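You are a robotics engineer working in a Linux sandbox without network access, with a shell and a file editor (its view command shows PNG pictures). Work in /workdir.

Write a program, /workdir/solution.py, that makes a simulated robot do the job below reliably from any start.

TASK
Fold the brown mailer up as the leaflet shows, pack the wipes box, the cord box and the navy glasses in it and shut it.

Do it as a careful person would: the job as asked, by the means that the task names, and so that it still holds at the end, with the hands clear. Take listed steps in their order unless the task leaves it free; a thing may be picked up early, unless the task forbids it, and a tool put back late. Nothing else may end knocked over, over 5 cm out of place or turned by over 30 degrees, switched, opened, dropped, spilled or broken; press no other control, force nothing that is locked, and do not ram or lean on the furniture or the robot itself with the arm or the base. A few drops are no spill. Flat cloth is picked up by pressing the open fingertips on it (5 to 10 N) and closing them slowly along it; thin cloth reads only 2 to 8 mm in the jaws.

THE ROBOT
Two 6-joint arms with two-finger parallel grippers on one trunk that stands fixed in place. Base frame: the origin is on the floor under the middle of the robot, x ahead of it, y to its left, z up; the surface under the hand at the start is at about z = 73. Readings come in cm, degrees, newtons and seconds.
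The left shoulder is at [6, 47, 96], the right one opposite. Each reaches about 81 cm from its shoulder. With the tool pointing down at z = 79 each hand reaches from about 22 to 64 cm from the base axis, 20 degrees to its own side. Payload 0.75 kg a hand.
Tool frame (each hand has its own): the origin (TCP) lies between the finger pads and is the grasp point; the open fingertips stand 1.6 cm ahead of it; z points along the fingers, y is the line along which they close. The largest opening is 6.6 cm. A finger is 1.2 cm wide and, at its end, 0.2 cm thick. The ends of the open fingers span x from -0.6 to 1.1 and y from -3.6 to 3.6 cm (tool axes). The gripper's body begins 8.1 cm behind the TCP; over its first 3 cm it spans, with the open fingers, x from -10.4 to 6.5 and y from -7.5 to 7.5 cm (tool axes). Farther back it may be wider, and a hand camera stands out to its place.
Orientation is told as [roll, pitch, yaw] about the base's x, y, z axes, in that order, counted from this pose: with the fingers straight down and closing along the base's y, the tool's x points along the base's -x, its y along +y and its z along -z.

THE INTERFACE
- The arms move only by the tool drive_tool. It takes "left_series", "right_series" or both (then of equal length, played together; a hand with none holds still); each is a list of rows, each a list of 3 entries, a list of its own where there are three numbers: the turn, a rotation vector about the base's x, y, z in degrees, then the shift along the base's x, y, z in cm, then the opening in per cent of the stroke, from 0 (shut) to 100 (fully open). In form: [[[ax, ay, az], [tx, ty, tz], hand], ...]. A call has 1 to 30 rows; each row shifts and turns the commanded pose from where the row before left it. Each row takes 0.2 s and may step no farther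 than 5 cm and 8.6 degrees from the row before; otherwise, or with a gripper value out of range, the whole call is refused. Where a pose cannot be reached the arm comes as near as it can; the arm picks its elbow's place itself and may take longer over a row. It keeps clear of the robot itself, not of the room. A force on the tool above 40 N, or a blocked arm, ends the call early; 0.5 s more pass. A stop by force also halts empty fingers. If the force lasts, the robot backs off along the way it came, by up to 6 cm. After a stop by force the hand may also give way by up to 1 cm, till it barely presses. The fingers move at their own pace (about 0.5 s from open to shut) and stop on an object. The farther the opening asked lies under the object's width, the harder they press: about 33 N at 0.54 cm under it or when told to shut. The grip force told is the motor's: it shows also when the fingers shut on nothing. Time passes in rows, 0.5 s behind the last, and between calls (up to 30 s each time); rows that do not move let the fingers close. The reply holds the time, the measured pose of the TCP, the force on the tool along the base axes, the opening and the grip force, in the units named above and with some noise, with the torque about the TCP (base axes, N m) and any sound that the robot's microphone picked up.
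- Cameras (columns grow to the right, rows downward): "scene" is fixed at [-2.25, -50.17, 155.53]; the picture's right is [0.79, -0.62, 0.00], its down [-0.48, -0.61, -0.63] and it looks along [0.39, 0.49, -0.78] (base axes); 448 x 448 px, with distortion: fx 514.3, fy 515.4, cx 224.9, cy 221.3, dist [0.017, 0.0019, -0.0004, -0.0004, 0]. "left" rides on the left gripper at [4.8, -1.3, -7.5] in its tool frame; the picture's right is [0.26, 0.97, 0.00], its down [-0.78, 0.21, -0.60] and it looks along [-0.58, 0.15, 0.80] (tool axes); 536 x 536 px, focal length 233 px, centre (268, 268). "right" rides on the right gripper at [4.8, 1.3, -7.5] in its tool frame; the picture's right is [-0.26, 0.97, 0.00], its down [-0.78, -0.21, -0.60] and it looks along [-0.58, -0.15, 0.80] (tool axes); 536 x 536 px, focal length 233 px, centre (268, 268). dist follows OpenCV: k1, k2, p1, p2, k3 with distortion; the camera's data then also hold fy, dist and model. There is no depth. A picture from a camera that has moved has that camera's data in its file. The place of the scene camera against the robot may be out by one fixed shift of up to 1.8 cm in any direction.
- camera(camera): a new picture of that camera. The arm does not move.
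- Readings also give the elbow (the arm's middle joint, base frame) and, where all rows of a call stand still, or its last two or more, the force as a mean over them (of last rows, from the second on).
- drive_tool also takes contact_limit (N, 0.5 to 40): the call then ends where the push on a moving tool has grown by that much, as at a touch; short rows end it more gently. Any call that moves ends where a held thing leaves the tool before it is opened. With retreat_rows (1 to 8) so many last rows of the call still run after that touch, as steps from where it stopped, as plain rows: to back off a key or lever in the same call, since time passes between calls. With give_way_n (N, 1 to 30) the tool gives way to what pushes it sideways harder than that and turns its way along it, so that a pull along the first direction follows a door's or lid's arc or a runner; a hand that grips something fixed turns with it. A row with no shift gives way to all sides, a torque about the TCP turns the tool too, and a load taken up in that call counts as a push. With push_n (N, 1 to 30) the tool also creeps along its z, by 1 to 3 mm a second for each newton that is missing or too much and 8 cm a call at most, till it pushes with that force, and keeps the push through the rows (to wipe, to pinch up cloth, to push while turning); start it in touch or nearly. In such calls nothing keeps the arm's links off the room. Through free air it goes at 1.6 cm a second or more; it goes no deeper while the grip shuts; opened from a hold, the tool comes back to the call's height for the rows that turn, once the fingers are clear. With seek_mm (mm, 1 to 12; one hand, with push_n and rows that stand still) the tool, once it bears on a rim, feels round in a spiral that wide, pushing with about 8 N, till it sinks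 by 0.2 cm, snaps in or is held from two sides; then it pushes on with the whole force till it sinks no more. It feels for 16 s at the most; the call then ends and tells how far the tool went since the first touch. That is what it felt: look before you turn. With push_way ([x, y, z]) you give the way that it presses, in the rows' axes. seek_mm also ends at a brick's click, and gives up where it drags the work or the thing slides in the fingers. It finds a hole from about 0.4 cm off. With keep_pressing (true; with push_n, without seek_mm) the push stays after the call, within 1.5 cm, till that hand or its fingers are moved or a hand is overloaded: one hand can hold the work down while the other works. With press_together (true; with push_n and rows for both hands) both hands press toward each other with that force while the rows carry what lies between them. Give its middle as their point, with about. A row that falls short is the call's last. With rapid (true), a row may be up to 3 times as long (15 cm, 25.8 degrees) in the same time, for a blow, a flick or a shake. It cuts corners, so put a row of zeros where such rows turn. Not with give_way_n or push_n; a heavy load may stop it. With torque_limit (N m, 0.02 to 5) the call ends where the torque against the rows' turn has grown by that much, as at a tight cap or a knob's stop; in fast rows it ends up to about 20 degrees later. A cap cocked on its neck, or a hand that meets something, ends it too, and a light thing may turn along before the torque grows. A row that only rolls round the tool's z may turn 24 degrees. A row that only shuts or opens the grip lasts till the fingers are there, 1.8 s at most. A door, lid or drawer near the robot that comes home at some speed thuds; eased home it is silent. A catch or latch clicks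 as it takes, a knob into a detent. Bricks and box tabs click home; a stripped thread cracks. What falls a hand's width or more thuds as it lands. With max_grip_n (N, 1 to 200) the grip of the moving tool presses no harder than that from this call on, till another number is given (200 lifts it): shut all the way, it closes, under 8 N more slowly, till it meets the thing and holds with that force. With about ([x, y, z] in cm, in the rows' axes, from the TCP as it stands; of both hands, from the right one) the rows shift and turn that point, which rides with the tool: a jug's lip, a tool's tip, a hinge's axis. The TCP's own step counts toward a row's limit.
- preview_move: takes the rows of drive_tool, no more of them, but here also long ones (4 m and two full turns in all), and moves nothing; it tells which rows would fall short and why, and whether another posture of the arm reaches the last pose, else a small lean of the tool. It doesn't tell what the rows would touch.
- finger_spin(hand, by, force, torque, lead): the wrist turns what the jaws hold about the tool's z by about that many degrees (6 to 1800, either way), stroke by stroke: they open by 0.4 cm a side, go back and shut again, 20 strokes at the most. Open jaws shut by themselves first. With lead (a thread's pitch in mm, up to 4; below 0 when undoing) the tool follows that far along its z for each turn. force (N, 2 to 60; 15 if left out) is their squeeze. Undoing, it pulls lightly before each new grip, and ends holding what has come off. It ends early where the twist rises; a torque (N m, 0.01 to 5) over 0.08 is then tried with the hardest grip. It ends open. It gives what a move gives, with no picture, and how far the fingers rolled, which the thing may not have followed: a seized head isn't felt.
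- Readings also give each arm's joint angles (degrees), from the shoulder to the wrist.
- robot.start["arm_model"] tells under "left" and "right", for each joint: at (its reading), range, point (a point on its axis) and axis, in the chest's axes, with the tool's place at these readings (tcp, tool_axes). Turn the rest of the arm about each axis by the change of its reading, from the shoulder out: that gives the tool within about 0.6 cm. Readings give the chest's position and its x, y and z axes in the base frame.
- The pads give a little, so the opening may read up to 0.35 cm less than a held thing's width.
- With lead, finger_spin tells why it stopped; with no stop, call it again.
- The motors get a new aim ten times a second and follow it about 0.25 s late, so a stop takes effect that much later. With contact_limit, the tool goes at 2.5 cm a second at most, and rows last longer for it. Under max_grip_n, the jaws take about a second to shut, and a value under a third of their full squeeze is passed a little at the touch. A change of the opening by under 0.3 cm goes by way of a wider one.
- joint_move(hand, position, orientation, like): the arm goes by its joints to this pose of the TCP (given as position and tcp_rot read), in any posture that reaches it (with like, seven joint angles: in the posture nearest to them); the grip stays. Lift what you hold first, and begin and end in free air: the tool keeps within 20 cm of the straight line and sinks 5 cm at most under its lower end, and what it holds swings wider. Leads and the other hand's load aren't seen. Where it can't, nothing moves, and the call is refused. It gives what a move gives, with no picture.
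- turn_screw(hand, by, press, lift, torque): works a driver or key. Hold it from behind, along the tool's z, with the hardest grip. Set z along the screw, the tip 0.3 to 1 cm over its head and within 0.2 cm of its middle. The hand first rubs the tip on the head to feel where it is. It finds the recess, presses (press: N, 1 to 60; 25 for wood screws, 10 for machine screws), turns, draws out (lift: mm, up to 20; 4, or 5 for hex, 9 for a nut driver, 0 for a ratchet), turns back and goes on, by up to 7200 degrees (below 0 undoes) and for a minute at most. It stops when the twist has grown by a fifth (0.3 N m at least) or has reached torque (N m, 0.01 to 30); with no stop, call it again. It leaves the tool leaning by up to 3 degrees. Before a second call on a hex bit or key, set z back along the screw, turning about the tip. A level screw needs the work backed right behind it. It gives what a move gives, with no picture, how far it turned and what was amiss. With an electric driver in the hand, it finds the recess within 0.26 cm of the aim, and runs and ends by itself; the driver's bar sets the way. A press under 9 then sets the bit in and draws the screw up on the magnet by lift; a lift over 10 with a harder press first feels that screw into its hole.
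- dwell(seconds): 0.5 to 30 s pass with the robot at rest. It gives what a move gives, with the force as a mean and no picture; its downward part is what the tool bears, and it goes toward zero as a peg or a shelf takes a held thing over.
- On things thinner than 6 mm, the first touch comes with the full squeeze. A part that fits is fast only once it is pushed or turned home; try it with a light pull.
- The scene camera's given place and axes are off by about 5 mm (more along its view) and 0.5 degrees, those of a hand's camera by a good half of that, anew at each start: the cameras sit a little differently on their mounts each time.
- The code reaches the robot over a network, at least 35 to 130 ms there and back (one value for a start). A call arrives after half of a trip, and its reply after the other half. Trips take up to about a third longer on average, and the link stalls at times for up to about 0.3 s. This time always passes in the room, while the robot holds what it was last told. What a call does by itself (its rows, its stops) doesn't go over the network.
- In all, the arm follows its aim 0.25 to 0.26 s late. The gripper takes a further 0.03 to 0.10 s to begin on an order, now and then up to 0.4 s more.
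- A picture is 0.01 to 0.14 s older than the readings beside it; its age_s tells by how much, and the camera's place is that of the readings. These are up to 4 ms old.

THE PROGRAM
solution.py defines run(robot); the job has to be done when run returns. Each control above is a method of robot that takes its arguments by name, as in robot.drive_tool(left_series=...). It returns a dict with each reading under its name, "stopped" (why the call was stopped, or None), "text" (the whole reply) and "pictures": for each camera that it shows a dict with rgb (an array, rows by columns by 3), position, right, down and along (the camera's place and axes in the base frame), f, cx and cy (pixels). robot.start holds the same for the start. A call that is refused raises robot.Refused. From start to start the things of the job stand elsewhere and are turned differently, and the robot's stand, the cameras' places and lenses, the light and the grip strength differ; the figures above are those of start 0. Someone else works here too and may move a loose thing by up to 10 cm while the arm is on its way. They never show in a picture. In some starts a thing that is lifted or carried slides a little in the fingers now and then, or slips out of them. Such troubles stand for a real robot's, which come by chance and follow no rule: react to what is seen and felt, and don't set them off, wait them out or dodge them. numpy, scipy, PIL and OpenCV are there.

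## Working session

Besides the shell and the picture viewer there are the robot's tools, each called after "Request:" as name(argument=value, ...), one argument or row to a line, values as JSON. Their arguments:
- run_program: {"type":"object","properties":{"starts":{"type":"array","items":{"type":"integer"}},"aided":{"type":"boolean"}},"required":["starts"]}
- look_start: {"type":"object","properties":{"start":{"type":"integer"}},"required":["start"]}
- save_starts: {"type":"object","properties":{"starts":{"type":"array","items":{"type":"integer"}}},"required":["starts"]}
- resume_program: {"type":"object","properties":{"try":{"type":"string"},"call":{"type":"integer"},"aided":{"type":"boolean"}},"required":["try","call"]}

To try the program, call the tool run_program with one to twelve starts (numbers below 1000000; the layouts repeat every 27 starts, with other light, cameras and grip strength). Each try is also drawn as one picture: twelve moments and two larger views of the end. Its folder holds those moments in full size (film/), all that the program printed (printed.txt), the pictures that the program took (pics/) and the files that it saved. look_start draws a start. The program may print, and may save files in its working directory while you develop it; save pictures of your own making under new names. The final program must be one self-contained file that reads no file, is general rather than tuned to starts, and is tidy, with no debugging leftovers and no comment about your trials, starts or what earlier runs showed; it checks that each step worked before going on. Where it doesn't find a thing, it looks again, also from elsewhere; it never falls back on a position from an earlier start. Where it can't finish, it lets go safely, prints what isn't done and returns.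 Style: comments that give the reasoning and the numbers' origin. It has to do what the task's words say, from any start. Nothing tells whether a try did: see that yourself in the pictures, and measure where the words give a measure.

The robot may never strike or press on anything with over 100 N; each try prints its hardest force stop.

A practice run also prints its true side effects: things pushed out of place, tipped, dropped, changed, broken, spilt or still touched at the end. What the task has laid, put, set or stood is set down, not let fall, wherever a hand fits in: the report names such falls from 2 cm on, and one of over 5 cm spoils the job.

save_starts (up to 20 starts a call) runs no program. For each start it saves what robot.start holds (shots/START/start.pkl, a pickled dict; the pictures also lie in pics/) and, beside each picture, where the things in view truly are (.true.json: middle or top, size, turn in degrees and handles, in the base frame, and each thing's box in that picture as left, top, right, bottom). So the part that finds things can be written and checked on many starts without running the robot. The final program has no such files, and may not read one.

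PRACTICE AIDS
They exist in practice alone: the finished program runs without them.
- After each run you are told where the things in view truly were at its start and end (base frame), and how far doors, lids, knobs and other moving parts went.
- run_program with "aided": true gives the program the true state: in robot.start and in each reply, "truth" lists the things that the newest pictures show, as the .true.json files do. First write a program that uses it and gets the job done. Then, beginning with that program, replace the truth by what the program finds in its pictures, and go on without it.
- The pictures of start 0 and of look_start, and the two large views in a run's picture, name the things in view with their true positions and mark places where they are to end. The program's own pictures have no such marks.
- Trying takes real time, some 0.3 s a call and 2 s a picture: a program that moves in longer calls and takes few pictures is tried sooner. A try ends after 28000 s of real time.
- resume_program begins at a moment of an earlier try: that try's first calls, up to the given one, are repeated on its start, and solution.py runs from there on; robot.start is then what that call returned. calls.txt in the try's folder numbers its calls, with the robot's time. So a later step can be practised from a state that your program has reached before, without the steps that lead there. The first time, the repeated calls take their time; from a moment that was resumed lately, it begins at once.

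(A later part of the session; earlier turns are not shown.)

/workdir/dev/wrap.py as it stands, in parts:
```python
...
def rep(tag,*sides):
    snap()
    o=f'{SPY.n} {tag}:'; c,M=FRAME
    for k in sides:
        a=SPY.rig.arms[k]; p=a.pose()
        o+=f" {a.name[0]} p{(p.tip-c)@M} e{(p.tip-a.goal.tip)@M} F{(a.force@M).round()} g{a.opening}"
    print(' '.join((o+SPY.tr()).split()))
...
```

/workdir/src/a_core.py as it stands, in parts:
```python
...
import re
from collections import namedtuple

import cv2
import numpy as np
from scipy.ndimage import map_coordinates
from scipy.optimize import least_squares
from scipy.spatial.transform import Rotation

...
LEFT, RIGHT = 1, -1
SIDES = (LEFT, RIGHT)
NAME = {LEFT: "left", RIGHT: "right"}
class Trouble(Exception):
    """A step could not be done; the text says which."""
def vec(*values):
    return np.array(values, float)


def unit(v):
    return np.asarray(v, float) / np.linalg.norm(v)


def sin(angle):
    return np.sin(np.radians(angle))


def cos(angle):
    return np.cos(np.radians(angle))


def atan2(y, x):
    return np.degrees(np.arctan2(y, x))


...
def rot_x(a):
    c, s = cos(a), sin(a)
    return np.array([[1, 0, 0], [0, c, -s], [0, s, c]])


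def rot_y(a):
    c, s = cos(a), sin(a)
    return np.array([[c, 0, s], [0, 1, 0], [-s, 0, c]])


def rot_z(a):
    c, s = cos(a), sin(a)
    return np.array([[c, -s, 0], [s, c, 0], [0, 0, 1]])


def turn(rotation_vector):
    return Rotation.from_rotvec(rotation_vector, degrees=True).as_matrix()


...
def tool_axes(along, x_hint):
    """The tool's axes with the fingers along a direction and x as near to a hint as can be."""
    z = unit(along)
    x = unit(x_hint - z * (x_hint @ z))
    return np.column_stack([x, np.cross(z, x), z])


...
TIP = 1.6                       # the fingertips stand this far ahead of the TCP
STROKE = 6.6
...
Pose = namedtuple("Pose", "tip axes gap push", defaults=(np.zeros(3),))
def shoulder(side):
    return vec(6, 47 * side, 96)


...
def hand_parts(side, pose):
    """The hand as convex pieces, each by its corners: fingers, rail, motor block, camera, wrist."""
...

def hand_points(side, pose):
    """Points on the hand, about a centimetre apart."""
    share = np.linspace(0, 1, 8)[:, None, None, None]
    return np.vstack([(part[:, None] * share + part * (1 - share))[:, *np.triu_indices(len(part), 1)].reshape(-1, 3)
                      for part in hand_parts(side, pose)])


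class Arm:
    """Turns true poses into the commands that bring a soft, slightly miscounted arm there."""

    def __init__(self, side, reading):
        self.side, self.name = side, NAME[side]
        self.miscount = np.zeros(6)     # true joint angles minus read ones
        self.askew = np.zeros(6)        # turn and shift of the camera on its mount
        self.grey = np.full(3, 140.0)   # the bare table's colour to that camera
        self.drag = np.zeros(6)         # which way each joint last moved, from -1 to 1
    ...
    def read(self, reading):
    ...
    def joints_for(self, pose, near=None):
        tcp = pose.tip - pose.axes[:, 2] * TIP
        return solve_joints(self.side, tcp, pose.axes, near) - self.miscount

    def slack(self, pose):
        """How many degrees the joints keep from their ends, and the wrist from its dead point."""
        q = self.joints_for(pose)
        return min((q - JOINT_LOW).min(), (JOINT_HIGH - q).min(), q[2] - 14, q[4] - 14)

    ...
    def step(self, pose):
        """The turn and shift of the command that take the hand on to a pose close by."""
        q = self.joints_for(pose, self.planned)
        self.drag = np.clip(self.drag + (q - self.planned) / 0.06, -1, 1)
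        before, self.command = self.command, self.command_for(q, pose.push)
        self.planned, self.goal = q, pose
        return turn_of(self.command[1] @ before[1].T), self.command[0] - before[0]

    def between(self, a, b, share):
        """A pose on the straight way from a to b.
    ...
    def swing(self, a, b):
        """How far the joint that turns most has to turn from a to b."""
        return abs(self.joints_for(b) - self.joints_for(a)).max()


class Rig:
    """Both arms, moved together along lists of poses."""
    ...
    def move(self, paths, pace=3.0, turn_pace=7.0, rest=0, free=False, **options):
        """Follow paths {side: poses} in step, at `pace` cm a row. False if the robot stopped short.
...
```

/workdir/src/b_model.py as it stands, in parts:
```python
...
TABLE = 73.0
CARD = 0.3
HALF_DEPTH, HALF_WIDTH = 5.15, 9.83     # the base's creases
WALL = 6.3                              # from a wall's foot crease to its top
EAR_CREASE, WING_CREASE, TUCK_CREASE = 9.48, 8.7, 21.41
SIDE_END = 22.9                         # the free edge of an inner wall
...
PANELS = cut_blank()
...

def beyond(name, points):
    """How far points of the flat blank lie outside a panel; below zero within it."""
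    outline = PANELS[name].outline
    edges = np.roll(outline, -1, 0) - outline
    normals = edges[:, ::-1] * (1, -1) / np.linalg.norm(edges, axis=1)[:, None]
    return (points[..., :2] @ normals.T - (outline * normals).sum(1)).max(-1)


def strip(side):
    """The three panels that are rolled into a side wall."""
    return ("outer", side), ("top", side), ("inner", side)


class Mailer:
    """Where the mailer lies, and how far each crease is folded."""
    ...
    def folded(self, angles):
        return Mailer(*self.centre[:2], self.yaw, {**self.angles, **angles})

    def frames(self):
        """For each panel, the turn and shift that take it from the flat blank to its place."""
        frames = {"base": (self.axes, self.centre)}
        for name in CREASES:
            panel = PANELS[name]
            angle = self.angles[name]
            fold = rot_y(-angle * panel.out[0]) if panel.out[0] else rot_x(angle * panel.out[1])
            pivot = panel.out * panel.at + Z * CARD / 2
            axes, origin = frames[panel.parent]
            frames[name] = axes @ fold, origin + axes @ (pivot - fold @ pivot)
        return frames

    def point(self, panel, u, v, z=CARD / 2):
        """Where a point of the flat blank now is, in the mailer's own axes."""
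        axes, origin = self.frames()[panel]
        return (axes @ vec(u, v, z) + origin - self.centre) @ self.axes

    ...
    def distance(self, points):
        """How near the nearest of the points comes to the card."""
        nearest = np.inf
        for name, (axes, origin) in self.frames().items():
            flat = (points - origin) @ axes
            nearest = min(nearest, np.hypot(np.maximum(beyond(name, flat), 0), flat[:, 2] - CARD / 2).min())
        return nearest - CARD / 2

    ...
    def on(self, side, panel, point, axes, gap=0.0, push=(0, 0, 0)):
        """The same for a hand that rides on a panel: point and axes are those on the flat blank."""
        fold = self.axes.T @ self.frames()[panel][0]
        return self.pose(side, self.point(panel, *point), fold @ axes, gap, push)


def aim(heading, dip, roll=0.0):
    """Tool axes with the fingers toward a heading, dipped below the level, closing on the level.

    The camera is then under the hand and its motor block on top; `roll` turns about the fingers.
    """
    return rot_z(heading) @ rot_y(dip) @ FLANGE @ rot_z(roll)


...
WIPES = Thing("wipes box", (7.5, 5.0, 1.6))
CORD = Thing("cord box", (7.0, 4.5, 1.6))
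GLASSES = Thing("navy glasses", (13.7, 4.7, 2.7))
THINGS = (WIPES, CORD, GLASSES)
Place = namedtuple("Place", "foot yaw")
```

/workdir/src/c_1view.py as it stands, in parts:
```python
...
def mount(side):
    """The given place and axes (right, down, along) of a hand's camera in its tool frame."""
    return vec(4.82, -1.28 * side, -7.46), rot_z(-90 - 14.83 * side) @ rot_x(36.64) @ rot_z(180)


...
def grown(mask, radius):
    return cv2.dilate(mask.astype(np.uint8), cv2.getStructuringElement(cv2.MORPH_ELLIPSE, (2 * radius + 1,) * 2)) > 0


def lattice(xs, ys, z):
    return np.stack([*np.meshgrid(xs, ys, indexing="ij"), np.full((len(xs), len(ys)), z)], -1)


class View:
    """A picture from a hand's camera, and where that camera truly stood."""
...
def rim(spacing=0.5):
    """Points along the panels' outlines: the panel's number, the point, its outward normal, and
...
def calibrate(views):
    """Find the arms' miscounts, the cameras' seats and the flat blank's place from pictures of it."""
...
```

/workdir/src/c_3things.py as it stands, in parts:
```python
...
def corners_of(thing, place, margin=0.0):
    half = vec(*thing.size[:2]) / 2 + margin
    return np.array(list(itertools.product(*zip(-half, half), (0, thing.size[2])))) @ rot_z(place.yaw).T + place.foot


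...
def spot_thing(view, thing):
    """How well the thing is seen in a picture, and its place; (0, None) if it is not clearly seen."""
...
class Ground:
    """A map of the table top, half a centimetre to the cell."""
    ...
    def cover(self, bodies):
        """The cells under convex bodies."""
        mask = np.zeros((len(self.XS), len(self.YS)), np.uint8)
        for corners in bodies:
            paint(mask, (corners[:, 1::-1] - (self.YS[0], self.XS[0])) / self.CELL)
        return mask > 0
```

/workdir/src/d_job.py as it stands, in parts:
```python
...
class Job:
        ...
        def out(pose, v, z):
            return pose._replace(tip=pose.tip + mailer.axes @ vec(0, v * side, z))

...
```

```bash
cd /workdir; cp src/d_job.py dev/d_job_066.bak; python3 - <<'P'
import re
p='src/a_core.py'; s=open(p).read()
s=s.replace('''from collections import namedtuple
''','''from collections import namedtuple
from functools import cache, cached_property
''').replace('''from scipy.ndimage import map_coordinates
''','').replace('''from scipy.spatial.transform''','''from scipy.spatial import KDTree
from scipy.spatial.transform''')
a=s.index('def hand_points'); b=s.index('class Arm')
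s=s[:a]+'''@cache
def hand_skin(side, gap):
    """Points on the hand, about a centimetre and a half apart, in its own axes."""
    share = np.linspace(0, 1, 9)[:, None, None, None]
    parts = hand_parts(side, Pose(np.zeros(3), np.eye(3), gap))
    points = np.vstack(parts + [(part[:, None] * share + part * (1 - share)).reshape(-1, 3) for part in parts])
    return points[np.unique(np.round(points / 1.6), axis=0, return_index=True)[1]]


def hand_points(side, pose):
    return hand_skin(side, round(pose.gap)) @ pose.axes.T + pose.tip


def backed(pose, distance):
    """The pose drawn back along the fingers, with no force."""
    return pose._replace(tip=pose.tip - pose.axes[:, 2] * distance, push=np.zeros(3))


def shifted(pose, shift):
    return pose._replace(tip=pose.tip + shift, push=np.zeros(3))


'''+s[b:]
open(p,'w').write(s)
p='src/b_model.py'; s=open(p).read()
s=s.replace('''def beyond(name, points):
    """How far points of the flat blank lie outside a panel; below zero within it."""
    outline = PANELS[name].outline
    edges = np.roll(outline, -1, 0) - outline
    normals = edges[:, ::-1] * (1, -1) / np.linalg.norm(edges, axis=1)[:, None]
    return (points[..., :2] @ normals.T - (outline * normals).sum(1)).max(-1)
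''','''@cache
def borders(name):
    """The outward normal of each edge of a panel, and the edge's distance from the origin."""
    outline = PANELS[name].outline
    edges = np.roll(outline, -1, 0) - outline
    normals = edges[:, ::-1] * (1, -1) / np.linalg.norm(edges, axis=1)[:, None]
    return normals, (outline * normals).sum(1, keepdims=True)


def beyond(name, points):
    """How far points of the flat blank lie outside a panel; below zero within it."""
    normals, distances = borders(name)
    return (normals @ points[:, :2].T - distances).max(0)
''').replace('''    def frames(self):''','''    @cached_property
    def frames(self):''').replace('frames()','frames')
open(p,'w').write(s)
P
rm src/d_job.py
cat > src/d_1hands.py <<'P'


# ---------------------------------------------------------------- getting about and looking

CORNER = 0.55       # half the width of a fingertip
TRIES = 4
# The left hand's tip, heading, dip and roll for the first pictures. The wrist is turned in many
# ways, so that each joint's miscount shows by itself.
SURVEY = ((34, 12, 20, 0, 80, 0), (28, 17, 12, -90, 90, -45), (41, 13, 18, -60, 60, 0), (37, 13, 18, -30, 65, 170),
          (40, 24, 13, -120, 30, 0), (34, 24, 11, -90, 45, -135), (41, 13, 14, -120, 30, 180), (35, 25, 16, -65, 45, 140))
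# Two places for a camera beside the mailer, some 30 degrees apart as seen from it.
STATIONS = ((-2, 27, 24), (13, 31, 15))


def lowest_spot(axes, gap):
    """The corner of the fingertips that meets a level surface first."""
    return vec(-CORNER * np.tanh(30 * axes[2, 0]), -gap / 2 * np.tanh(30 * axes[2, 1]), 0)


def deck_distance(points):
    """The robot's deck ends at x = 17.6 and has its top at z = 83.3."""
    return np.maximum(points[:, 0] - 17.6, points[:, 2] - 83.3).min()


class Hands:
    """Moves the hands round the mailer, and keeps up with how it lies."""

    def __init__(self, robot):
        self.rig = Rig(robot)
        self.arms = self.rig.arms
        self.mailer = None
        self.holds = {}     # where on the mailer a hand holds it down

    def go(self, paths, **options):
        if not self.rig.move(paths, **options):
            raise Trouble("an arm was stopped")

    def place(self, paths, **options):
        if not self.rig.place(paths, **options):
            raise Trouble("an arm was stopped")

    def clearance(self, side, pose):
        """How far a hand keeps from the mailer, the deck, and things up to 2 cm high on the table."""
        points = hand_points(side, pose)
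        return min(self.mailer.distance(points), deck_distance(points), points[:, 2].min() - TABLE - 2)

    def route(self, side, start, end):
        """The way between two poses that keeps clear best: straight, or round the side."""
        arm, ways = self.arms[side], [[start, end]]
        other = KDTree(hand_points(-side, self.arms[-side].goal))
        for v, z in itertools.product((22, 30), (16, 11)):
            hub = self.mailer.pose(side, (-3, v, z), start.axes).tip
            middle = arm.between(start, end, 0.5)._replace(tip=hub)
            wide = [shifted(pose, side * Y * np.clip(side * (hub - pose.tip)[1], 0, 12)) for pose in (start, end)]
            ways += [[start, middle, end], [start, start._replace(tip=hub), end._replace(tip=hub), end],
                     [start, wide[0], middle, wide[1], end]]
        best, least = None, np.inf
        for way in ways:
            risk = 0.0
            for a, b in zip(way, way[1:]):
                count = int(max(np.linalg.norm(b.tip - a.tip) / 2.5, arm.swing(a, b) / 12)) + 1
                for pose in (arm.between(a, b, (k + 0.5) / count) for k in range(count) if risk < least):
                    room = min(self.clearance(side, pose), arm.slack(pose) / 3 + 2,
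                               other.query(hand_points(side, pose), distance_upper_bound=3)[0].min() - 1)
                    risk += max(0.0, 1.8 - room) ** 3
            if risk < least:
                best, least = way, risk
            if least < 0.2:
                break
        DEV_ROUTE(locals())
        return best

    def travel(self, targets, approach=0.0, within=2.0):
        """Bring hands to poses in free air: out along the fingers, across, and in along the fingers."""
        paths = {}
        for side, target in targets.items():
            here = backed(self.arms[side].goal, 0)
            clear = next((pose for pose in (backed(here, distance) for distance in range(8))
                          if self.clearance(side, pose) > 2), backed(here, 8))
            paths[side] = [here, *self.route(side, clear, backed(target, approach)), target]
            self.holds.pop(side, None)
        self.place(paths, within=within, pace=4.0)

    def withdraw(self):
        """Let go of whatever the hands hold or press on, and back them off."""
        self.rig.carrying, self.holds = False, {}
        for side, arm in self.arms.items():
            pose = arm.pose()._replace(gap=min(arm.opening + 1.5, STROKE) if arm.opening > 0.1 else 0.0)
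            self.rig.move({side: pose}, rest=2, max_grip_n=200)
            if self.mailer and self.clearance(side, pose) < 2:
                self.rig.move({side: backed(pose, 5)}, pace=1.5, free=True)

    def view(self, side):
        picture = self.rig.robot.camera(camera=NAME[side])["pictures"][NAME[side]]
        return View(self.arms[side], picture, self.arms[-side])

    def survey(self):
        """Calibrate on the flat blank. Gives the pictures."""
        for _ in range(3):
            views = []
            for *tip, heading, dip, roll in SURVEY:
                self.rig.move({side: Mailer(0, 0, 0).pose(side, tip, aim(heading, dip, roll), STROKE) for side in SIDES},
                              pace=4.0, rest=1, free=True)
                views += [self.view(side) for side in SIDES]
            self.mailer = calibrate(views)
            if self.mailer:
                return views
        raise Trouble("the flat mailer was not found")

    def lookout(self, side, station, target):
        """The pose that aims a hand's camera at a target; the fingers leave the most in view 8 degrees off their line."""
        sight = vec(*target) - station
        axes = aim(atan2(sight[1], sight[0]), atan2(-sight[2], np.hypot(*sight[:2])) + 8)
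        return self.mailer.pose(side, station, axes, STROKE, spot=mount(LEFT)[0] - TIP * Z)

    def look(self, expected=None):
        """Look at the mailer from both sides; `expected` gives the creases that were just worked on."""
        before, self.mailer = self.mailer, self.mailer.folded(expected or {})
        corners = dict(zip(PANELS, self.mailer.corners()))
        middle = np.mean([corners[name].mean(0) for name in expected or ["lid"]], 0)
        target = 0.6 * (middle - self.mailer.centre) @ self.mailer.axes
        views = [self.view(side) for side in self.holds]
        free = [side for side in SIDES if side not in self.holds]
        for station in STATIONS[::-1]:
            self.travel({side: self.lookout(side, station, target * (1, side, 1)) for side in free})
            views += [self.view(side) for side in free]
        self.mailer = track(views, self.mailer, before)

    def glance(self):
        """Check on the mailer from where the hands are."""
        self.mailer = track([self.view(side) for side in SIDES], self.mailer, self.mailer)

    def until(self, done, step, *args):
        """Repeat a step till the mailer is seen to be as it should. Each step is told its try's number."""
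        for attempt in range(TRIES):
            if done(self.mailer.angles):
                return
            try:
                rep(f"== {step.__name__}{args} {attempt}")
                step(*args, attempt)
            except Trouble as trouble:
                rep(f"!! {trouble}", *SIDES)
                self.withdraw()
                self.look()
        if not done(self.mailer.angles):
            raise Trouble(f"could not {step.__name__.replace('_', ' ')}")

    def hold_down(self, side, point, axes=aim(-90, 58, 180), gap=0.0):
        """Press the blank on the table with both fingertips; 22 N hold against a push of 10 N."""
        if self.holds.get(side) == point:
            return
        if -side in self.holds:
            self.travel({-side: self.lookout(-side, STATIONS[0], (2, 0, 3))})
        pose = self.mailer.pose(side, (*point, CARD), axes, gap, spot=lowest_spot(axes, gap))
        self.travel({side: shifted(pose, 1.2 * Z)}, 8, 0.3)
        self.go({side: [pose, pose._replace(push=-22 * Z)]}, pace=0.5)
        self.holds[side] = point
        rep("held", side)
        self.glance()
P
cat > src/d_2fold.py <<'P'


# ---------------------------------------------------------------- folding the tray
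# A crease keeps 0.55 of what it was bent beyond 9 degrees, so a panel that is to stand by itself
# has to be folded nearly flat. One hand holds the blank down while the other works.

def below(angle, stages):
    """The stages of a fold that lie beyond the angle which the panel already has."""
    return [stage for stage in stages if stage[0] > angle]


class Folder(Hands):
    def slide(self, x, y):
        """Bring the blank to a place, square to the robot."""
        def there(_):
            return np.linalg.norm(self.mailer.centre[:2] - (x, y)) < 1.0 and abs(self.mailer.yaw) < 3

        self.until(there, self.drag, x, y)

    def drag(self, x, y, attempt):
        """Slide the blank under two pressed fingertips."""
        def pressing(side, share):
            mailer = Mailer(*(start.centre[:2] * (1 - share) + vec(x, y) * share), start.yaw * (1 - share))
            return mailer.pose(side, (along, across, CARD + 0.2), aim(-90 - side * mailer.yaw, 68, 180))

        start = self.mailer
        along, across = (8.0, 12.0) if start.angles["back"] < 5 else (0.0, 14.5)
        self.travel({side: shifted(pressing(side, 0), 1.5 * Z) for side in SIDES}, 6, 0.3)
        paths, load = {}, -(10 + 3 * attempt) * Z
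        for side in SIDES:
            poses = [pressing(side, share) for share in np.linspace(0, 1, 5)]
            way = poses[-1].tip - poses[-2].tip
            pull = 4.0 * way / (np.linalg.norm(way) + 0.05)
            paths[side] = [poses[0], poses[0]._replace(push=load), *(pose._replace(push=pull + load) for pose in poses[1:]),
                           poses[-1]._replace(push=load), shifted(poses[-1], 2 * Z)]
        self.go(paths, pace=0.7, free=True)
        self.mailer = Mailer(x, y, 0.0, start.angles)
        self.look()

    def prise(self, side, crease, edge, inward, axes, angle, force):
        """Lift an edge that lies flat on the table, by the friction of a fingertip pushed against it.

        The hand turns half as far as the panel, or the edge would roll off the fingertip.
        """
        def at(point, push=(0, 0, 0), lift=0.0):
            fold, half = (Mailer(0, 0, 0, {crease: lift * share}) for share in (1, 0.5))
            return self.mailer.pose(side, fold.point(crease, *point), half.frames[crease][0] @ axes, STROKE,
                                    fold.frames[crease][0] @ push, (CORNER, STROKE / 2, 0))

        start = vec(*edge, 0) - inward * 0.5
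        self.travel({side: at(start + Z)}, 4, 0.12)
        self.go({side: [at(start), at(start, -3 * Z)]}, pace=0.4)
        rep('touch', side)
        edge = vec(*edge, (self.arms[side].pose().tip - at(start).tip)[2])
        # The fingertip sticks on the table at first. Eased slowly, it slides to the edge before it rises.
        easing = [at(edge, force * inward + up * Z) for up in np.linspace(-8, 2.5, 12)]
        rising = [at(edge, force * inward + 2.5 * Z, lift) for lift in (*np.arange(0.5, 4, 0.5), *np.linspace(5, angle, 6))]
        self.go({side: easing + rising}, pace=0.4)
        rep('up', side)
        self.go({side: [at(edge, lift=angle), at(edge - 2 * inward, lift=angle)]}, pace=1.0, free=True)

    def lift_lid(self, side, attempt):
        """Crease the lid a little by its wing's far edge, so that the tuck flap stays off the table."""
        self.hold_down(-side, (10, -1))
        self.prise(side, "lid", (20.4, 9.9), rot_z(22) @ -X, rot_z(22) @ rot_y(5) @ aim(-90, 61), 44, 11 + attempt)
        self.look({"lid": 12})

    def peg(self, side, back, front=0.0, depth=2.0):
        """The shut fingers behind the side edge of the tuck flap, with the back wall at an angle.

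        With `front`, the blank is also tipped up about the front wall's crease.
        """
        pivot = vec(-HALF_DEPTH, 0, CARD / 2)
        bent = self.mailer.folded({"back": back})
        point = pivot + rot_y(-front) @ (bent.point("lid", 23.4, 8.1, -1.2) - pivot)
        slope = back + front
        axes = aim(np.interp(slope, (10, 60), (-74, -85)), np.interp(slope, (0, 15, 100, 130), (42, 27, 27, 35)))
        pose = bent.pose(side, point, axes, spot=(0, 0, -2.0))
        return shifted(pose, Z * max(0.0, TABLE + 0.55 - pose.tip[2]) + unit(pose.axes[:, 2] * (1, 1, 0)) * (depth - 2.0))

    def raise_back(self, side, attempt):
        """Lift the lid from beneath, till the back wall keeps a slant."""
        self.hold_down(-side, (-1.5, 3))
        angle = self.mailer.angles["back"]
        self.travel({side: self.peg(side, angle - 2, depth=-0.5)}, 3, 0.12)
        self.go({side: [self.peg(side, angle + more, depth=2.4) for more in (-2, 6, 15)]}, pace=0.7)
        rep('peg15', side)
        self.go({side: [self.peg(side, a, depth=2.4) for a in (30, 45, 60, 75 + 8 * attempt)]}, pace=1.5)
        rep('peg', side)
        self.go({side: [*(self.peg(side, a) for a in (60, 45, 24)), self.peg(side, 24, depth=-2)]}, pace=2.0, free=True)
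        self.look({"back": 23, "lid": 15})

    def tip_blank(self, side, attempt):
        """Crease the front wall by holding it down and tipping up all the rest.

        Its edge lies too near the robot to be prised up.
        """
        self.hold_down(-side, (-7.0, 0.5))
        angle = self.mailer.angles["back"]
        self.travel({side: self.peg(side, angle - 5, depth=-2)}, 3, 0.2)
        way = [(angle - 5, 0), (50, 5), (65, 12), (65, 25), (65, 42 + 6 * attempt)]
        self.go({side: [self.peg(side, *angles) for angles in way]}, pace=1.5)
        rep('tipped', *SIDES)
        self.go({side: [self.peg(side, *angles) for angles in ((50, 30), (angle - 8, 12), (angle - 8, 12, -3))]},
                pace=2.0, free=True)
        rep('off')
        self.mailer = self.mailer.folded({"front": 9})
        self.travel({side: self.lookout(side, STATIONS[0], (0, 0, 0))})
        self.hold_down(-side, (2.5, 1.5))
        self.look({"front": 9, "back": 26})

    def raise_front(self, side, attempt):
        """Hook a fingertip behind the front wall's edge and fold it over, nearly flat."""
        def hook(angle, force=0.0, clear=0.0):
            radius, depth = (WALL, np.interp(angle, (25, 90), (room, 1.2))) if angle < 105 else (5.2, 0)
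            edge = self.mailer.folded({"front": angle}).point("front", -HALF_DEPTH - radius, 5.5, 0)
            push = unit((np.interp(angle, (135, 165), (1, 0.2)), 0, np.interp(angle, (20, 90, 135), (0.4, 0, -1.5))))
            return self.mailer.pose(side, edge - clear * X, rot_y(-4 - 0.15 * min(angle, 135)) @ aim(-90, 75, 180),
                                    STROKE, force * push, (-CORNER, STROKE / 2 + 0.1, -depth))

        self.hold_down(-side, (2.5, 1.5))
        start = self.mailer.angles["front"]
        room = min(1.2, WALL * sin(start) - 0.3)
        self.travel({side: hook(start, clear=0.8)}, 4, 0.12)
        self.go({side: [hook(start, 5), *(hook(*stage) for stage in below(start, ((35, 7), (50, 6))))]}, pace=0.5)
        rep('50', side)
        # From 135 degrees on the ears meet the side walls and bend back, which takes the last 17 N.
        stages = below(start, ((65, 5), (80, 4), (95, 4), (115, 4), (135, 5), (163, 22 + attempt)))
        self.go({side: [hook(*stage) for stage in stages]}, pace=0.8, rest=3)
        rep('163', side)
        last = hook(62, clear=0.8)
        self.go({side: [hook(135), hook(110), hook(85), last, backed(last, 3)]}, pace=1.5, free=True)
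        self.look({"front": 89, ("front ear", LEFT): -36, ("front ear", RIGHT): -36})

    def hold_strip(self, side):
        self.hold_down(side, (0, 17.5), aim(-90, 45), STROKE)

    def crease_back(self, side, attempt):
        """Swing the lid forward as far as the back wall follows it."""
        self.hold_strip(-side)
        angle = self.mailer.angles["back"] - 5
        self.travel({side: self.peg(side, angle, depth=-2)}, 3, 0.2)
        self.go({side: [self.peg(side, a) for a in np.linspace(angle, 140 + 2 * attempt, 9)]}, pace=1.5)
        rep('140', *SIDES)
        self.go({side: [*(self.peg(side, a) for a in (130, 115, 100, 85, 70)), self.peg(side, 68, depth=-4)]},
                pace=2.5, free=True)
        self.look({"back": 64, "lid": 16})

    def press_back(self, side, attempt):
        """Press the back wall down nearly flat.

        Meanwhile the other hand bends the lid back, out of the way of the front wall and of the side walls.
        """
        def press(angle, force=0.0, clear=0.0):
            v, heading, dip, roll = (np.interp(angle, (75, 100, 120, 140), row) for row in (
                (7.6, 6.8, 5.5, 5.5), (-110, -114, -122, -135), (32, 38, 48, 58), (0, 0, -6, -12)))
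            point = self.mailer.folded({"back": angle}).point("back", 10.6, v, -0.25) + clear * X
            return self.mailer.pose(side, point, aim(heading, dip, roll),
                                    push=force * unit((-1, 0, np.interp(angle, (90, 135, 160), (0, -2.5, -4)))))

        def behind_lid(back, lid, depth=2.0, clear=0.0):
            point = self.mailer.folded({"back": back, "lid": lid}).point("lid", 23.4, 8.1, 1.5 + clear)
            return self.mailer.pose(-side, point, aim(-94, 27), spot=(0, 0, -depth))

        self.hold_strip(-side)
        start, lid = self.mailer.angles["back"], min(self.mailer.angles["lid"], 13)
        self.travel({side: press(min(start, 75), clear=1.8)}, 7, 0.3)
        self.go({side: [press(75, 1, 0.8), press(100, 2), press(120, 3), press(135, 5), press(141, 10)]}, pace=0.8)
        rep('141', side)
        before, self.mailer = self.mailer, self.mailer.folded({"back": 141, "lid": lid})
        self.travel({-side: behind_lid(141, lid, -1, 0.8)}, 5, 0.3)
        self.go({-side: [behind_lid(141, lid, 2, 0.8), *(behind_lid(*angles) for angles in (
                    (141, -15), (141, -35), (141, -54), (141, -35), (146, -24), (160, -28)))],
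                 side: [press(*stage) for stage in (
                    (141, 10), (141, 14), (141, 16), (141, 18), (141, 13), (146, 14), (162, 24 + attempt))]},
                pace=1.2, rest=4)
        rep('162', *SIDES)
        self.go({-side: [behind_lid(140, -14, 2, 0.8), behind_lid(140, -14, -8, 0.8)], side: press(140, 8)}, pace=1.5)
        rep('lid off', side)
        self.go({side: [press(135, 3), press(120, 1), press(100), press(78, clear=1.2)]}, pace=1.2, free=True)
        self.mailer = before
        self.look({"back": 88, "lid": -16, ("back ear", LEFT): -30, ("back ear", RIGHT): -30})

    def hold_base(self, side):
        """Hold the base with the hand leaning out over the side wall, clear of the lid."""
        self.hold_down(side, (-0.3, 3.2), rot_x(-22) @ aim(0, 78, 180))

    def fold_ear(self, side, wall, attempt):
        """Sweep an ear round with the shut fingertips, nearly flat against its wall."""
        def sweep(angle, radius, force=0.0):
            axes = aim(np.interp(angle, (-30, 0, 90), (-100, -92, -75)), 40, -90) if end > 0 else aim(-92, 48, -128)
            behind, ahead = (self.mailer.folded({(ear, LEFT): angle}).point(
                (ear, LEFT), end * (HALF_DEPTH + 2.2), EAR_CREASE + radius, z) for z in (-0.4, 0.6))
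            return self.mailer.pose(side, behind, axes, push=force * (ahead - behind))

        ear, end = wall + " ear", PANELS[wall].out[0]
        self.hold_base(-side)
        start = self.mailer.angles[ear, side]
        self.travel({side: shifted(sweep(min(start, 30) - 5, 3.8), 1.8 * end * self.mailer.axes[:, 0])}, 6, 0.3)
        self.go({side: [*(sweep(angle, 3.5, 2.5) for angle in np.linspace(min(start, 30) + 15, 90, 6)),
                        sweep(115, 3.2, 2.5), sweep(140, 3.0, 2.5), sweep(158 + 4 * attempt, 3.0, 2.5)]}, pace=0.7)
        rep('160', side)
        self.go({side: [sweep(130, 3.0), sweep(95, 3.0), sweep(55, 3.2)]}, pace=1.0, free=True)
        self.look({(ear, side): 78, wall: 78})

    def right_wall(self, side, wall, attempt):
        """Push a wall that has sagged upright; its ear would stand too high for the side wall to roll over."""
        def push(angle, force=0.0, clear=0.0):
            point = self.mailer.folded({wall: angle}).point(wall, end * (HALF_DEPTH + 3.6), EAR_CREASE, -0.9 - clear)
            return self.mailer.pose(side, point, aim(-90, 31, -20), push=-end * force * X, spot=(0, 0, -1.5))

        end = PANELS[wall].out[0]
        self.hold_base(-side)
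        start = self.mailer.angles[wall]
        self.travel({side: push(start, clear=1.0)}, 5, 0.3)
        self.go({side: [push(start), push(99 + 4 * attempt, 4 + attempt)]}, pace=0.5, rest=1)
        rep('pushed', side)
        self.go({side: push(84, clear=0.8)}, pace=0.8, free=True)
        self.look({wall: 86})

    def lift_side(self, side, attempt):
        """Crease a side's inner wall a little, so that a finger fits under it."""
        self.hold_base(-side)
        self.prise(side, ("inner", LEFT), (-2.3, SIDE_END), -Y, rot_x(-10) @ aim(0, 84), 52, 8 + attempt)
        self.look({("inner", side): 11})

    def raise_side(self, side, attempt):
        """Scoop a side's strip up with one finger, and crease its outer wall and its top."""
        def under(angles, push=(0, 0), radius=1.3, clear=0.0, lean=42):
            bent = self.mailer.folded(dict(zip(strip(LEFT), angles)))
            return self.mailer.pose(side, bent.point(("inner", LEFT), -0.5, 16.82 + radius, -clear),
                                    rot_x(-lean) @ aim(0, 90), STROKE, (0, *push), (0, STROKE / 2, 0))

        self.hold_base(-side)
        outward = side * self.mailer.axes[:, 1]
        first, last = under((0, 0, 8), radius=5.6, clear=0.6, lean=30), under((40, 30, 14), clear=0.6)
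        self.travel({side: shifted(first, 1.5 * outward + Z)}, 4, 0.3)
        self.place({side: shifted(first, 1.5 * outward)})
        self.go({side: [first, under((8, 0, 14), (0, 1), 4.2, 1.1, 38), under((20, 0, 20), (-0.5, 2), 2.8, 1.1),
                        under((38, 5, 15), (-1, 1.5), 1.5, 0.1), under((62, 8, 15), (-1.5, 1)), under((88, 10, 16), (-2, 0))]},
                pace=1.0)
        self.go({side: [under((93, 35, 22), (-3, -4)), under((92, 65, 28), (-1, -8 - attempt), lean=34)]}, pace=0.4)
        rep('65', side)
        self.go({side: [under((85, 45, 16), lean=34), under((62, 35, 14)), last, shifted(last, 6 * outward + Z)]},
                pace=2.0, free=True)
        self.look(dict(zip(strip(side), (45, 33, 14))))

    def astride(self, side, inside, outside, height, force=0.0, lean=0.0, dip=72.0):
        """One fingertip on either side of a side wall, each given by its v."""
        gap = (outside - inside) / cos(lean)
        return self.mailer.pose(side, (0.4 - 0.25 * height, inside, height), rot_x(-lean) @ aim(0, dip, 180),
                                gap, -force * Z, (0, gap / 2, 0))

    def roll_side(self, side, attempt):
        """Roll the inner wall down over the ears with one finger, while the other backs the outer wall.

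        Both are then pinched together low down and drawn downward, which takes the tab into its slot.
        """
        def behind(angles, clear=0.0):
            _, v, z = self.mailer.folded(dict(zip(strip(LEFT), angles))).point(("inner", LEFT), 0, 18.5, -clear)
            return self.astride(side, v, v + 3.8, z, lean=14, dip=82)

        def pinching(height, force=0.0):
            return self.astride(side, HALF_WIDTH - 0.7, HALF_WIDTH, height, force)

        self.hold_base(-side)
        foot, top, inner = (self.mailer.angles[name] for name in strip(side))
        if foot < 80:
            self.travel({side: behind((foot, top, inner), 3.5)}, 0, 0.15)
            self.go({side: [behind((max(foot, 55), top, inner), 0.6), behind((max(foot, 65), top + 5, inner)),
                            behind((86, top + 15, inner + 5))]}, pace=0.7)
        else:
            self.travel({side: self.astride(side, 7.3, 11.1, 9.5, 0, 8)}, 0, 0.15)
        rep('86', side)
        self.go({side: [self.astride(side, 7.3, 11.1, 6.8, 4, 8), self.astride(side, 7.2, 11.0, 5.5, 4, 4)]}, pace=0.4)
        rep('5.5', side)
        self.go({side: [self.astride(side, 7.1, 10.8, 4.3, 2), self.astride(side, 7.1, 10.7, 1.3, 1)]}, pace=0.6)
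        rep('1.3', side)
        self.go({side: pinching(1.8)._replace(push=self.mailer.axes @ vec(0, (8 + attempt) * side, 3))}, pace=0.15, rest=3)
        rep('pinched', side)
        self.go({side: [pinching(1.8, 12), pinching(0.6, 12)]}, pace=0.3, rest=1)
        rep('slid', side)
        self.go({side: pinching(0.9)})
        self.go({side: self.astride(side, 7.8, 11.2, 0.9)}, rest=2)
        self.go({side: self.astride(side, 7.8, 11.2, 8)}, free=True)
        self.look(dict(zip(strip(side), (90, 82, 98))))

    def seat_side(self, side, attempt):
        """Press on the top of a rolled side wall, so that its tab goes right home."""
        self.hold_base(-side)
        v = 9.3 - 0.1 * attempt
        self.travel({side: self.astride(side, v, v, 8)}, 2, 0.1)
        self.go({side: [self.astride(side, v, v, 6.8, force) for force in (0, 14 + 3 * attempt)]}, pace=0.4, rest=2)
        rep('top', side)
        self.go({side: [self.astride(side, v, v, z) for z in (6.8, 8.5)]}, free=True)
        self.seated.add(side)
        self.look(dict.fromkeys(strip(side), 90))

    def make_side(self, side):
        outer, top, inner = strip(side)

        def rolled(angles):
            return angles[outer] > 84 and angles[top] + angles[inner] > 168

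        for wall in ("front", "back"):
            self.until(lambda angles: angles[wall] > 79, self.right_wall, side, wall)
        self.until(lambda angles: 2 * angles[outer] + angles[top] + angles[inner] > 5, self.lift_side, side)
        self.until(lambda angles: angles[outer] > 25, self.raise_side, side)
        self.until(rolled, self.roll_side, side)
        self.until(lambda angles: side in self.seated, self.seat_side, side)

    def fold_tray(self, y):
        """Steps 2 to 5 of the leaflet: front and back wall up, ears in, side walls up and rolled."""
        hand = LEFT if y >= 0 else RIGHT
        self.seated = set()
        self.slide(NEAR, y)
        self.until(lambda angles: angles["lid"] + 1.5 * angles["back"] > 7, self.lift_lid, hand)
        self.until(lambda angles: angles["back"] > 14, self.raise_back, hand)
        self.slide(FAR, y)
        self.until(lambda angles: angles["front"] > 6.5, self.tip_blank, hand)
        self.until(lambda angles: angles["front"] > 82, self.raise_front, hand)
        self.until(lambda angles: angles["back"] > 52, self.crease_back, hand)
        self.until(lambda angles: angles["back"] > 82 and angles["lid"] < -6, self.press_back, hand)
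        for side, wall in itertools.product((-hand, hand), ("back", "front")):
            self.until(lambda angles: angles[wall + " ear", side] > 62, self.fold_ear, side, wall)
        for side in (hand, -hand):
            self.make_side(side)
P
cat > src/d_3pack.py <<'P'


# ---------------------------------------------------------------- packing

GRIP = 8        # newtons: ample for 40 g, and gentle on the glasses and the cartons
Grip = namedtuple("Grip", "side point axes")


def gripping(grip, place, gap=0.0):
    """The hand's pose for a grip on a thing at a place."""
    return Pose(place.foot + rot_z(place.yaw) @ grip.point, rot_z(place.yaw) @ grip.axes, gap)


def at_height(pose, height):
    return shifted(pose, (TABLE + height - pose.tip[2]) * Z)


class Packer(Folder):
    def __init__(self, robot):
        super().__init__(robot)
        self.ground = None
        self.places = {}    # where each thing that is still to be packed was last seen

    def nearer_hand(self, point):
        return LEFT if point[1] > self.mailer.centre[1] else RIGHT

    def overlook(self, point):
        """A picture of the table round a point, from 22 cm above and a little toward the shoulder."""
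        side = self.nearer_hand(point)
        for aside in range(0, 30, 4):
            reach = (point + side * aside * Y - shoulder(side)) * (1, 1, 0)
            tip = shoulder(side) + unit(reach) * np.clip(np.linalg.norm(reach) - 4, 28, 54)
            pose = at_height(Pose(tip, aim(atan2(reach[1], reach[0]), 72), STROKE), 15)
            if self.clearance(side, pose) > 2:
                break
        self.travel({side: pose})
        return self.view(side)

    def find(self, thing):
        """Look for a thing where it lay last, then all over the table."""
        points = [vec(x, y, TABLE) for y in (-26, 26, -44, 40) for x in (58, 44, 32)]
        for point in [self.places[thing].foot] * (thing in self.places) + points:
            place = spot_thing(self.overlook(point), thing)[1]
            if place:
                self.places[thing] = place
                DEV_THING(thing, place)
                return place
        raise Trouble(f"the {thing.name} was not found")

    def grips(self, thing, place):
        """Ways to take a thing, best first: a box across its width, the glasses across one rim."""
        if thing is GLASSES:
            holds, points = [aim(0, 90, 0), aim(0, 90, 180)], [vec(-3.2, 0, 0.9), vec(3.2, 0, 0.9)]
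        else:
            holds, points = [aim(heading, 70, roll) for heading in (0, 180) for roll in (0, 180)], [vec(0, 0, 0.55)]
        found = []
        for grip in itertools.starmap(Grip, itertools.product(SIDES, points, holds)):
            pose, arm = gripping(grip, place, STROKE), self.arms[grip.side]
            room = min(arm.slack(pose), arm.slack(shifted(pose, 9 * Z))) / 2
            if room > 0.7:
                hand = np.vstack([hand_points(grip.side, shifted(pose, up * Z)) for up in (0, 7)])
                room = min(room, self.mailer.distance(hand), deck_distance(hand))
            if room > 0.7:
                effort = abs(arm.joints_for(pose)[5]) / 200 - grip.side * place.foot[1] / 20
                found.append((effort - min(room, 3), grip))
        return [grip for _, grip in sorted(found, key=lambda entry: entry[0])]

    def pick(self, thing, place):
        """Grip a thing. Gives the grip and the thing's place."""
        grip = self.grips(thing, place)[0]
        side, pose = grip.side, gripping(grip, place, STROKE)
        self.travel({side: shifted(pose, 7 * Z)}, 0, 0.3)
        place = spot_thing(self.view(side), thing)[1] or place
        DEV_THING(thing, place)
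        pose = gripping(grip, place, STROKE)
        self.place({side: at_height(pose, thing.size[2] + 1.2)})
        self.view(side)
        self.place({side: pose}, pace=1.0, within=0.25)
        self.go({side: pose._replace(gap=0.0)}, rest=5, max_grip_n=GRIP)
        rep('grip', side)
        if abs(self.arms[side].opening - thing.size[1] + 0.2) > 0.6:
            raise Trouble(f"the {thing.name} was missed")
        self.rig.carrying = True
        return grip, place

    def put(self, side, pose):
        """Lower what the hand holds till it rests, and open the fingers a little."""
        self.go({side: [shifted(pose, Z), pose._replace(push=-2 * Z)]}, pace=0.8)
        rep('set', side)
        self.rig.carrying = False
        self.go({side: pose._replace(gap=self.arms[side].opening + 1.0)}, rest=2, max_grip_n=200)

    def free_place(self, thing, place, barred):
        """The nearest place outside the barred cells to which a thing can be moved straight, and gripped there."""
        ground = self.ground
        others = [corners_of(other, there) for other, there in self.places.items() if other is not thing]
        taken = (ground.clutter | ~ground.table | ground.cover(self.mailer.corners() + others))
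        in_way = taken & ~ground.cover([corners_of(thing, place, 0.5)])
        for shift in sorted(lattice(range(-20, 21, 2), range(-20, 21, 2), 0).reshape(-1, 3), key=np.linalg.norm)[1:]:
            new = place._replace(foot=place.foot + shift)
            if (not (ground.cover([corners_of(thing, new, 2.0)]) & (taken | barred)).any()
                    and not (ground.cover([np.vstack([corners_of(thing, place), corners_of(thing, new)])]) & in_way).any()
                    and self.grips(thing, new) and self.grips(thing, new._replace(foot=new.foot + 1.5 * X))):
                return new
        raise Trouble(f"there is no room for the {thing.name}")

    def move_aside(self, thing, barred, attempt):
        """Take a thing to the nearest free place: the glasses by a grip, a box under the fingertips."""
        place = self.find(thing)
        new = self.free_place(thing, place, barred)
        rep(f'aside {new}')
        if thing is GLASSES and self.grips(thing, place):
            grip, place = self.pick(thing, place)
            self.go({grip.side: shifted(gripping(grip, place), Z)}, pace=0.8)
            self.put(grip.side, gripping(grip, new))
        else:
            side = self.nearer_hand(place.foot)
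            reach = place.foot - shoulder(side)
            axes = aim(atan2(reach[1], reach[0]), np.interp(np.hypot(*reach[:2]), (52, 70), (70, 42)))
            first, last = (Pose(there.foot + thing.size[2] * Z - axes @ lowest_spot(axes, 0), axes, 2.4) for there in (place, new))
            load, pull = -(5 + attempt) * Z, 2 * unit(new.foot - place.foot)
            self.travel({side: shifted(first, Z)}, 4, 0.3)
            self.go({side: [first, first._replace(push=load), last._replace(push=load + pull), last._replace(push=load),
                            shifted(last, 2 * Z)]}, pace=0.7, free=True)
        self.places[thing] = new
        self.find(thing)

    def work_area(self, y):
        """The cells which the blank and the low parts of the hands pass over, for folding at that y."""
        def patch(x, us, vs):
            return np.array([(x + u, y + v) for u in us for v in vs])

        hand = LEFT if y >= 0 else RIGHT
        stages = [Mailer(*(self.mailer.centre[:2] * (1 - share) + vec(NEAR, y) * share), self.mailer.yaw * (1 - share)).corners()
                  for share in np.linspace(0, 1, 4)]
        swept = [np.vstack(panel) for panel in zip(*stages)] + [patch(NEAR, (0, FAR - NEAR + 9), (-SIDE_END, SIDE_END))]
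        return grown(self.ground.cover(swept), 2) | self.ground.cover(
            [patch(FAR, (-7, 7), (-28.5, 28.5)), patch(NEAR, (12, 25), (0, 21 * hand))])

    def make_room(self, views):
        """Choose how far to the left to fold, and move aside the things to pack that lie there."""
        def in_way(thing, area):
            return (self.ground.cover([corners_of(thing, self.places[thing], 0.5)]) & area).any()

        def cost(y):
            area = self.work_area(y)
            under = self.ground.cover([np.array([(FAR + u, y + v) for u in (-4, 2) for v in (-25.5, 25.5)])])
            return (abs(y) / 8 + sum(in_way(thing, area) for thing in THINGS)
                    + (area & self.ground.clutter).sum() / 30 + (under & ~self.ground.table).sum() / 8)

        views = views + [self.overlook(vec(40, 26 * side, TABLE)) for side in SIDES]
        for thing in THINGS:
            seen = next((place for view in views[::-1] if (place := spot_thing(view, thing)[1])), None)
            self.places[thing] = seen or self.find(thing)
        self.ground = Ground(views, self.mailer, self.places)
        # Both arms can do all steps while the mailer is within 7 cm of the middle.
        y = min(range(-6, 8), key=cost)
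        area = self.work_area(y)
        rep(f'spot {y} cost {cost(y):.1f}')
        for thing in THINGS:
            self.until(lambda _: not in_way(thing, area), self.move_aside, thing, area)
        return y

    def pack(self, thing, attempt):
        """Lay the boxes side by side on the bottom and the glasses across them."""
        place = self.find(thing)
        if not self.grips(thing, place):
            self.move_aside(thing, False, attempt)
            place = self.places[thing]
        grip, place = self.pick(thing, place)
        side, arm, mailer = grip.side, self.arms[grip.side], self.mailer
        self.go({side: shifted(arm.goal, 7 * Z)}, pace=1.5)
        self.view(side)
        if thing is GLASSES:
            foot = mailer.centre + mailer.axes @ vec(0.4, 0, CARD + WIPES.size[2] + 0.3)
            goal = max((gripping(grip, Place(foot, mailer.yaw + yaw)) for yaw in (90, -90)), key=arm.slack)
            # Leaning the hand toward the robot keeps it off the lid.
            goal = goal._replace(axes=turn(-8 * mailer.axes[:, 1]) @ goal.axes)
        else:
            foot = mailer.centre + mailer.axes @ vec(0.3, 3.1 if thing is CORD else -3.1, CARD)
            goal = gripping(grip, Place(foot, mailer.yaw + (0 if grip.axes[0, 2] > 0 else 180)))
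        over = shifted(at_height(goal, 9.5), -2 * mailer.axes[:, 0])
        self.travel({side: over})
        self.place({side: at_height(goal, 8.5)})
        self.glance()
        self.put(side, goal)
        self.go({side: [at_height(arm.goal, 8.5), over._replace(gap=arm.goal.gap)]}, pace=1.5, free=True)
        self.go({side: over._replace(gap=STROKE)}, rest=2)
        self.glance()
        del self.places[thing]
        self.look()
P
cat > src/d_4shut.py <<'P'


# ---------------------------------------------------------------- shutting

class Job(Packer):
    def on_tuck(self, side, **angles):
        return self.mailer.folded(angles).on(side, "tuck", (25.0, 4.6), tool_axes(vec(-sin(12), -cos(12), 0), X))

    def on_wing(self, side, angle):
        return self.mailer.folded({("wing", LEFT): angle}).on(
            side, ("wing", LEFT), (15.7, 11.6), tool_axes(vec(-sin(55), -cos(55), 0), Y))

    def clip(self, side, angle, behind, out=0.0, radius=3.4, **angles):
        """One fingertip on a wing that stands at an angle, the other behind the lid."""
        _, v, z = Mailer(0, 0, 0, {("wing", LEFT): angle}).point(("wing", LEFT), 0, WING_CREASE + radius, 0)
        return self.mailer.folded(angles).on(side, "lid", (16.6, v + out + 0.1, (z - behind) / 2),
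                                             tool_axes(vec(-sin(30), -cos(30), 0), X), z + behind)

    def pinch(self, side, pose):
        self.travel({side: pose._replace(gap=3.5)}, 7, 0.25)
        self.go({side: pose}, rest=2, max_grip_n=200)
        rep('pinch', side)
        if self.arms[side].opening < CARD / 3:
            raise Trouble("the fingers missed the card")

    def let_go(self, side):
        pose = self.arms[side].goal._replace(gap=3.0, push=np.zeros(3))
        self.go({side: pose}, rest=2)
        self.go({side: backed(pose, 7)}, free=True)
        rep('let go')

    def crease_tuck(self, side, attempt):
        """Twist the tuck flap over. The other hand holds the lid by a wing, or the box would swing up."""
        start = self.mailer.angles["tuck"]
        self.pinch(-side, self.on_wing(-side, self.mailer.angles["wing", -side]))
        self.pinch(side, self.on_tuck(side))
        self.go({side: [self.on_tuck(side, tuck=angle) for angle in np.linspace(start, 118 + 4 * attempt, 8)]})
        rep('tuck', side)
        self.go({side: [self.on_tuck(side, tuck=angle) for angle in (100, 85, 70, 56)]})
        self.let_go(side)
        self.twist_wing(-side)
        self.look({"tuck": 55, ("wing", -side): 48})

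    def twist_wing(self, side):
        self.go({side: [self.on_wing(side, angle) for angle in (20, 40, 60, 80, 96, 80, 62, 48)]})
        self.let_go(side)

    def fold_wing(self, side, lower, attempt):
        """Twist a wing half way, then clip it flat on the lid so that it stays square.

        With `lower`, the clip then also swings the lid down and back, which leaves it leaning forward.
        """
        start = self.mailer.angles["wing", side]
        self.pinch(-side, self.on_tuck(-side))
        if start < 35:
            self.pinch(side, self.on_wing(side, start))
            self.twist_wing(side)
            start = 48
        self.mailer = self.mailer.folded({("wing", side): start})
        radius = np.interp(start, (55, 80), (3.4, 5.8))
        self.travel({side: self.clip(side, start - 5, np.interp(start, (55, 80), (1.5, 0.6)), 4, radius)}, 0, 0.3)
        self.place({side: self.clip(side, start - 5, 1.5, 1)}, within=0.2)
        self.go({side: [self.clip(side, angle, 1.5) for angle in (50, 70, 90, 105)]}, pace=0.5)
        rep('105', side)
        self.go({side: [self.clip(side, angle, 0.0) for angle in (125, 145, 160, 168)]}, pace=0.3)
        self.go({side: self.clip(side, 170, 0.0)._replace(gap=0.0)}, rest=8 + 6 * attempt, max_grip_n=12)
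        rep('clip', side)
        lid = self.mailer.angles["lid"]
        if lower:
            self.let_go(-side)
            way = [self.clip(side, 170, 0.0, lid=angle)._replace(gap=0.0, push=-2 * Z)
                   for angle in (*np.linspace(lid, 58, 6), 46, 35, 24)]
            self.go({side: way[:6]})
            rep('58', side)
            self.go({side: way[6:]})
            lid = 24
        self.go({side: [self.clip(side, *stage, lid=lid) for stage in (
            (160, 0.1, 0, 3.4), (140, 0.3, 0, 4.4), (110, 0.5, 0, 5.8), (90, 0.6, 1, 5.8), (90, 0.6, 7, 5.8))]},
            pace=0.7, free=True)
        if not lower:
            self.let_go(-side)
        self.look({("wing", side): 95, "lid": lid})

    def enter_tuck(self, side, attempt):
        """Pinch over the ridge of lid and tuck flap, steer the flap in behind the front wall and press the lid shut."""
        def ridge(tuck, lid, gap=6.0, pitch=0.0, force=0.0, clear=0.0):
            near = mailer.folded({"tuck": tuck, "lid": lid}).point("tuck", TUCK_CREASE + 3.4, 1.0, -clear)
            push = force * vec(-cos(lid + tuck), 0, -sin(lid + tuck) - 0.3)
            return mailer.pose(side, near, rot_y(-pitch) @ aim(-90, 62 + 0.35 * pitch), gap, push, (0, -gap / 2, 0))

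        def on_lid(lid, force):
            point = mailer.folded({"lid": lid}).point("lid", TUCK_CREASE - 4.2, 1.0, 0)
            return mailer.pose(side, point, rot_y(np.interp(lid, (68, 85), (0, 12))) @ aim(-90, 62), 6.0, -force * Z, (0, 3.0, 0))

        # The other hand holds the box down by the top of a side wall, ahead of where the wing comes down.
        axes = aim(-90, 38)
        hold = self.mailer.pose(-side, (-1.7, 9.55, 6.6), axes, 4.6, spot=lowest_spot(axes, 0))
        self.travel({-side: shifted(hold, 0.8 * Z)}, 4, 0.12)
        self.go({-side: [hold, hold._replace(push=-18 * Z)]}, pace=0.5)
        rep('held', -side)
        self.glance()
        mailer = self.mailer
        tuck, lid = mailer.angles["tuck"], mailer.angles["lid"]
        self.travel({side: ridge(tuck, lid, clear=1.0)}, 2, 0.2)
        self.go({side: [ridge(tuck, lid), ridge(tuck + 15, 42, force=1.5), ridge(95, 46, force=3), ridge(112, 48, force=4)]},
                pace=0.4, rest=1, max_grip_n=200)
        rep('112', side)
        self.go({side: [ridge(118, 54, 4.6, 14, 4), ridge(118, 60, 4.3, 20, 3), ridge(116, 66, 4.3, 24, 3)]},
                pace=0.3, turn_pace=3, rest=1)
        rep('entered', side)
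        self.go({side: [on_lid(68, 3), on_lid(76, 4)]}, pace=0.5, rest=1)
        rep('76', side)
        self.go({-side: backed(hold, 5)}, pace=1, free=True)
        self.glance()
        self.go({side: [on_lid(85, 5), on_lid(91, 8)]}, pace=0.5, rest=2)
        rep('shut', side)
        self.go({side: shifted(on_lid(91, 0), 6 * Z)}, pace=1, free=True)
        self.look({"lid": 90, "tuck": 90})

    def shut(self):
        """Steps 6 and 7 of the leaflet: wings and tuck flap folded, lid shut."""
        self.until(lambda angles: angles["tuck"] > 42, self.crease_tuck, RIGHT)
        self.until(lambda angles: angles["wing", LEFT] > 85, self.fold_wing, LEFT, False)
        self.until(lambda angles: angles["wing", RIGHT] > 85 and angles["lid"] > 10, self.fold_wing, RIGHT, True)
        self.until(lambda angles: angles["lid"] + angles["back"] > 174, self.enter_tuck, RIGHT)

    def do(self):
        views = self.survey()
        DEV_FRAME(self)
        self.fold_tray(self.make_room(views))
        self.holds = {}
        self.look()
        for thing in THINGS:
            self.until(lambda _: thing not in self.places, self.pack, thing)
        self.shut()
P
python3 - <<'P'
p='/workdir/src/d_2fold.py'; s=open(p).read()
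s=s.replace('''def below(''','''# The lid's end is within a low hand's reach with the base at NEAR; from FAR on the hands get
# between the front wall and the robot's deck.
NEAR, FAR = 31.5, 38.0


def below(''',1)
open(p,'w').write(s)
P
```

```text
(no output)
```

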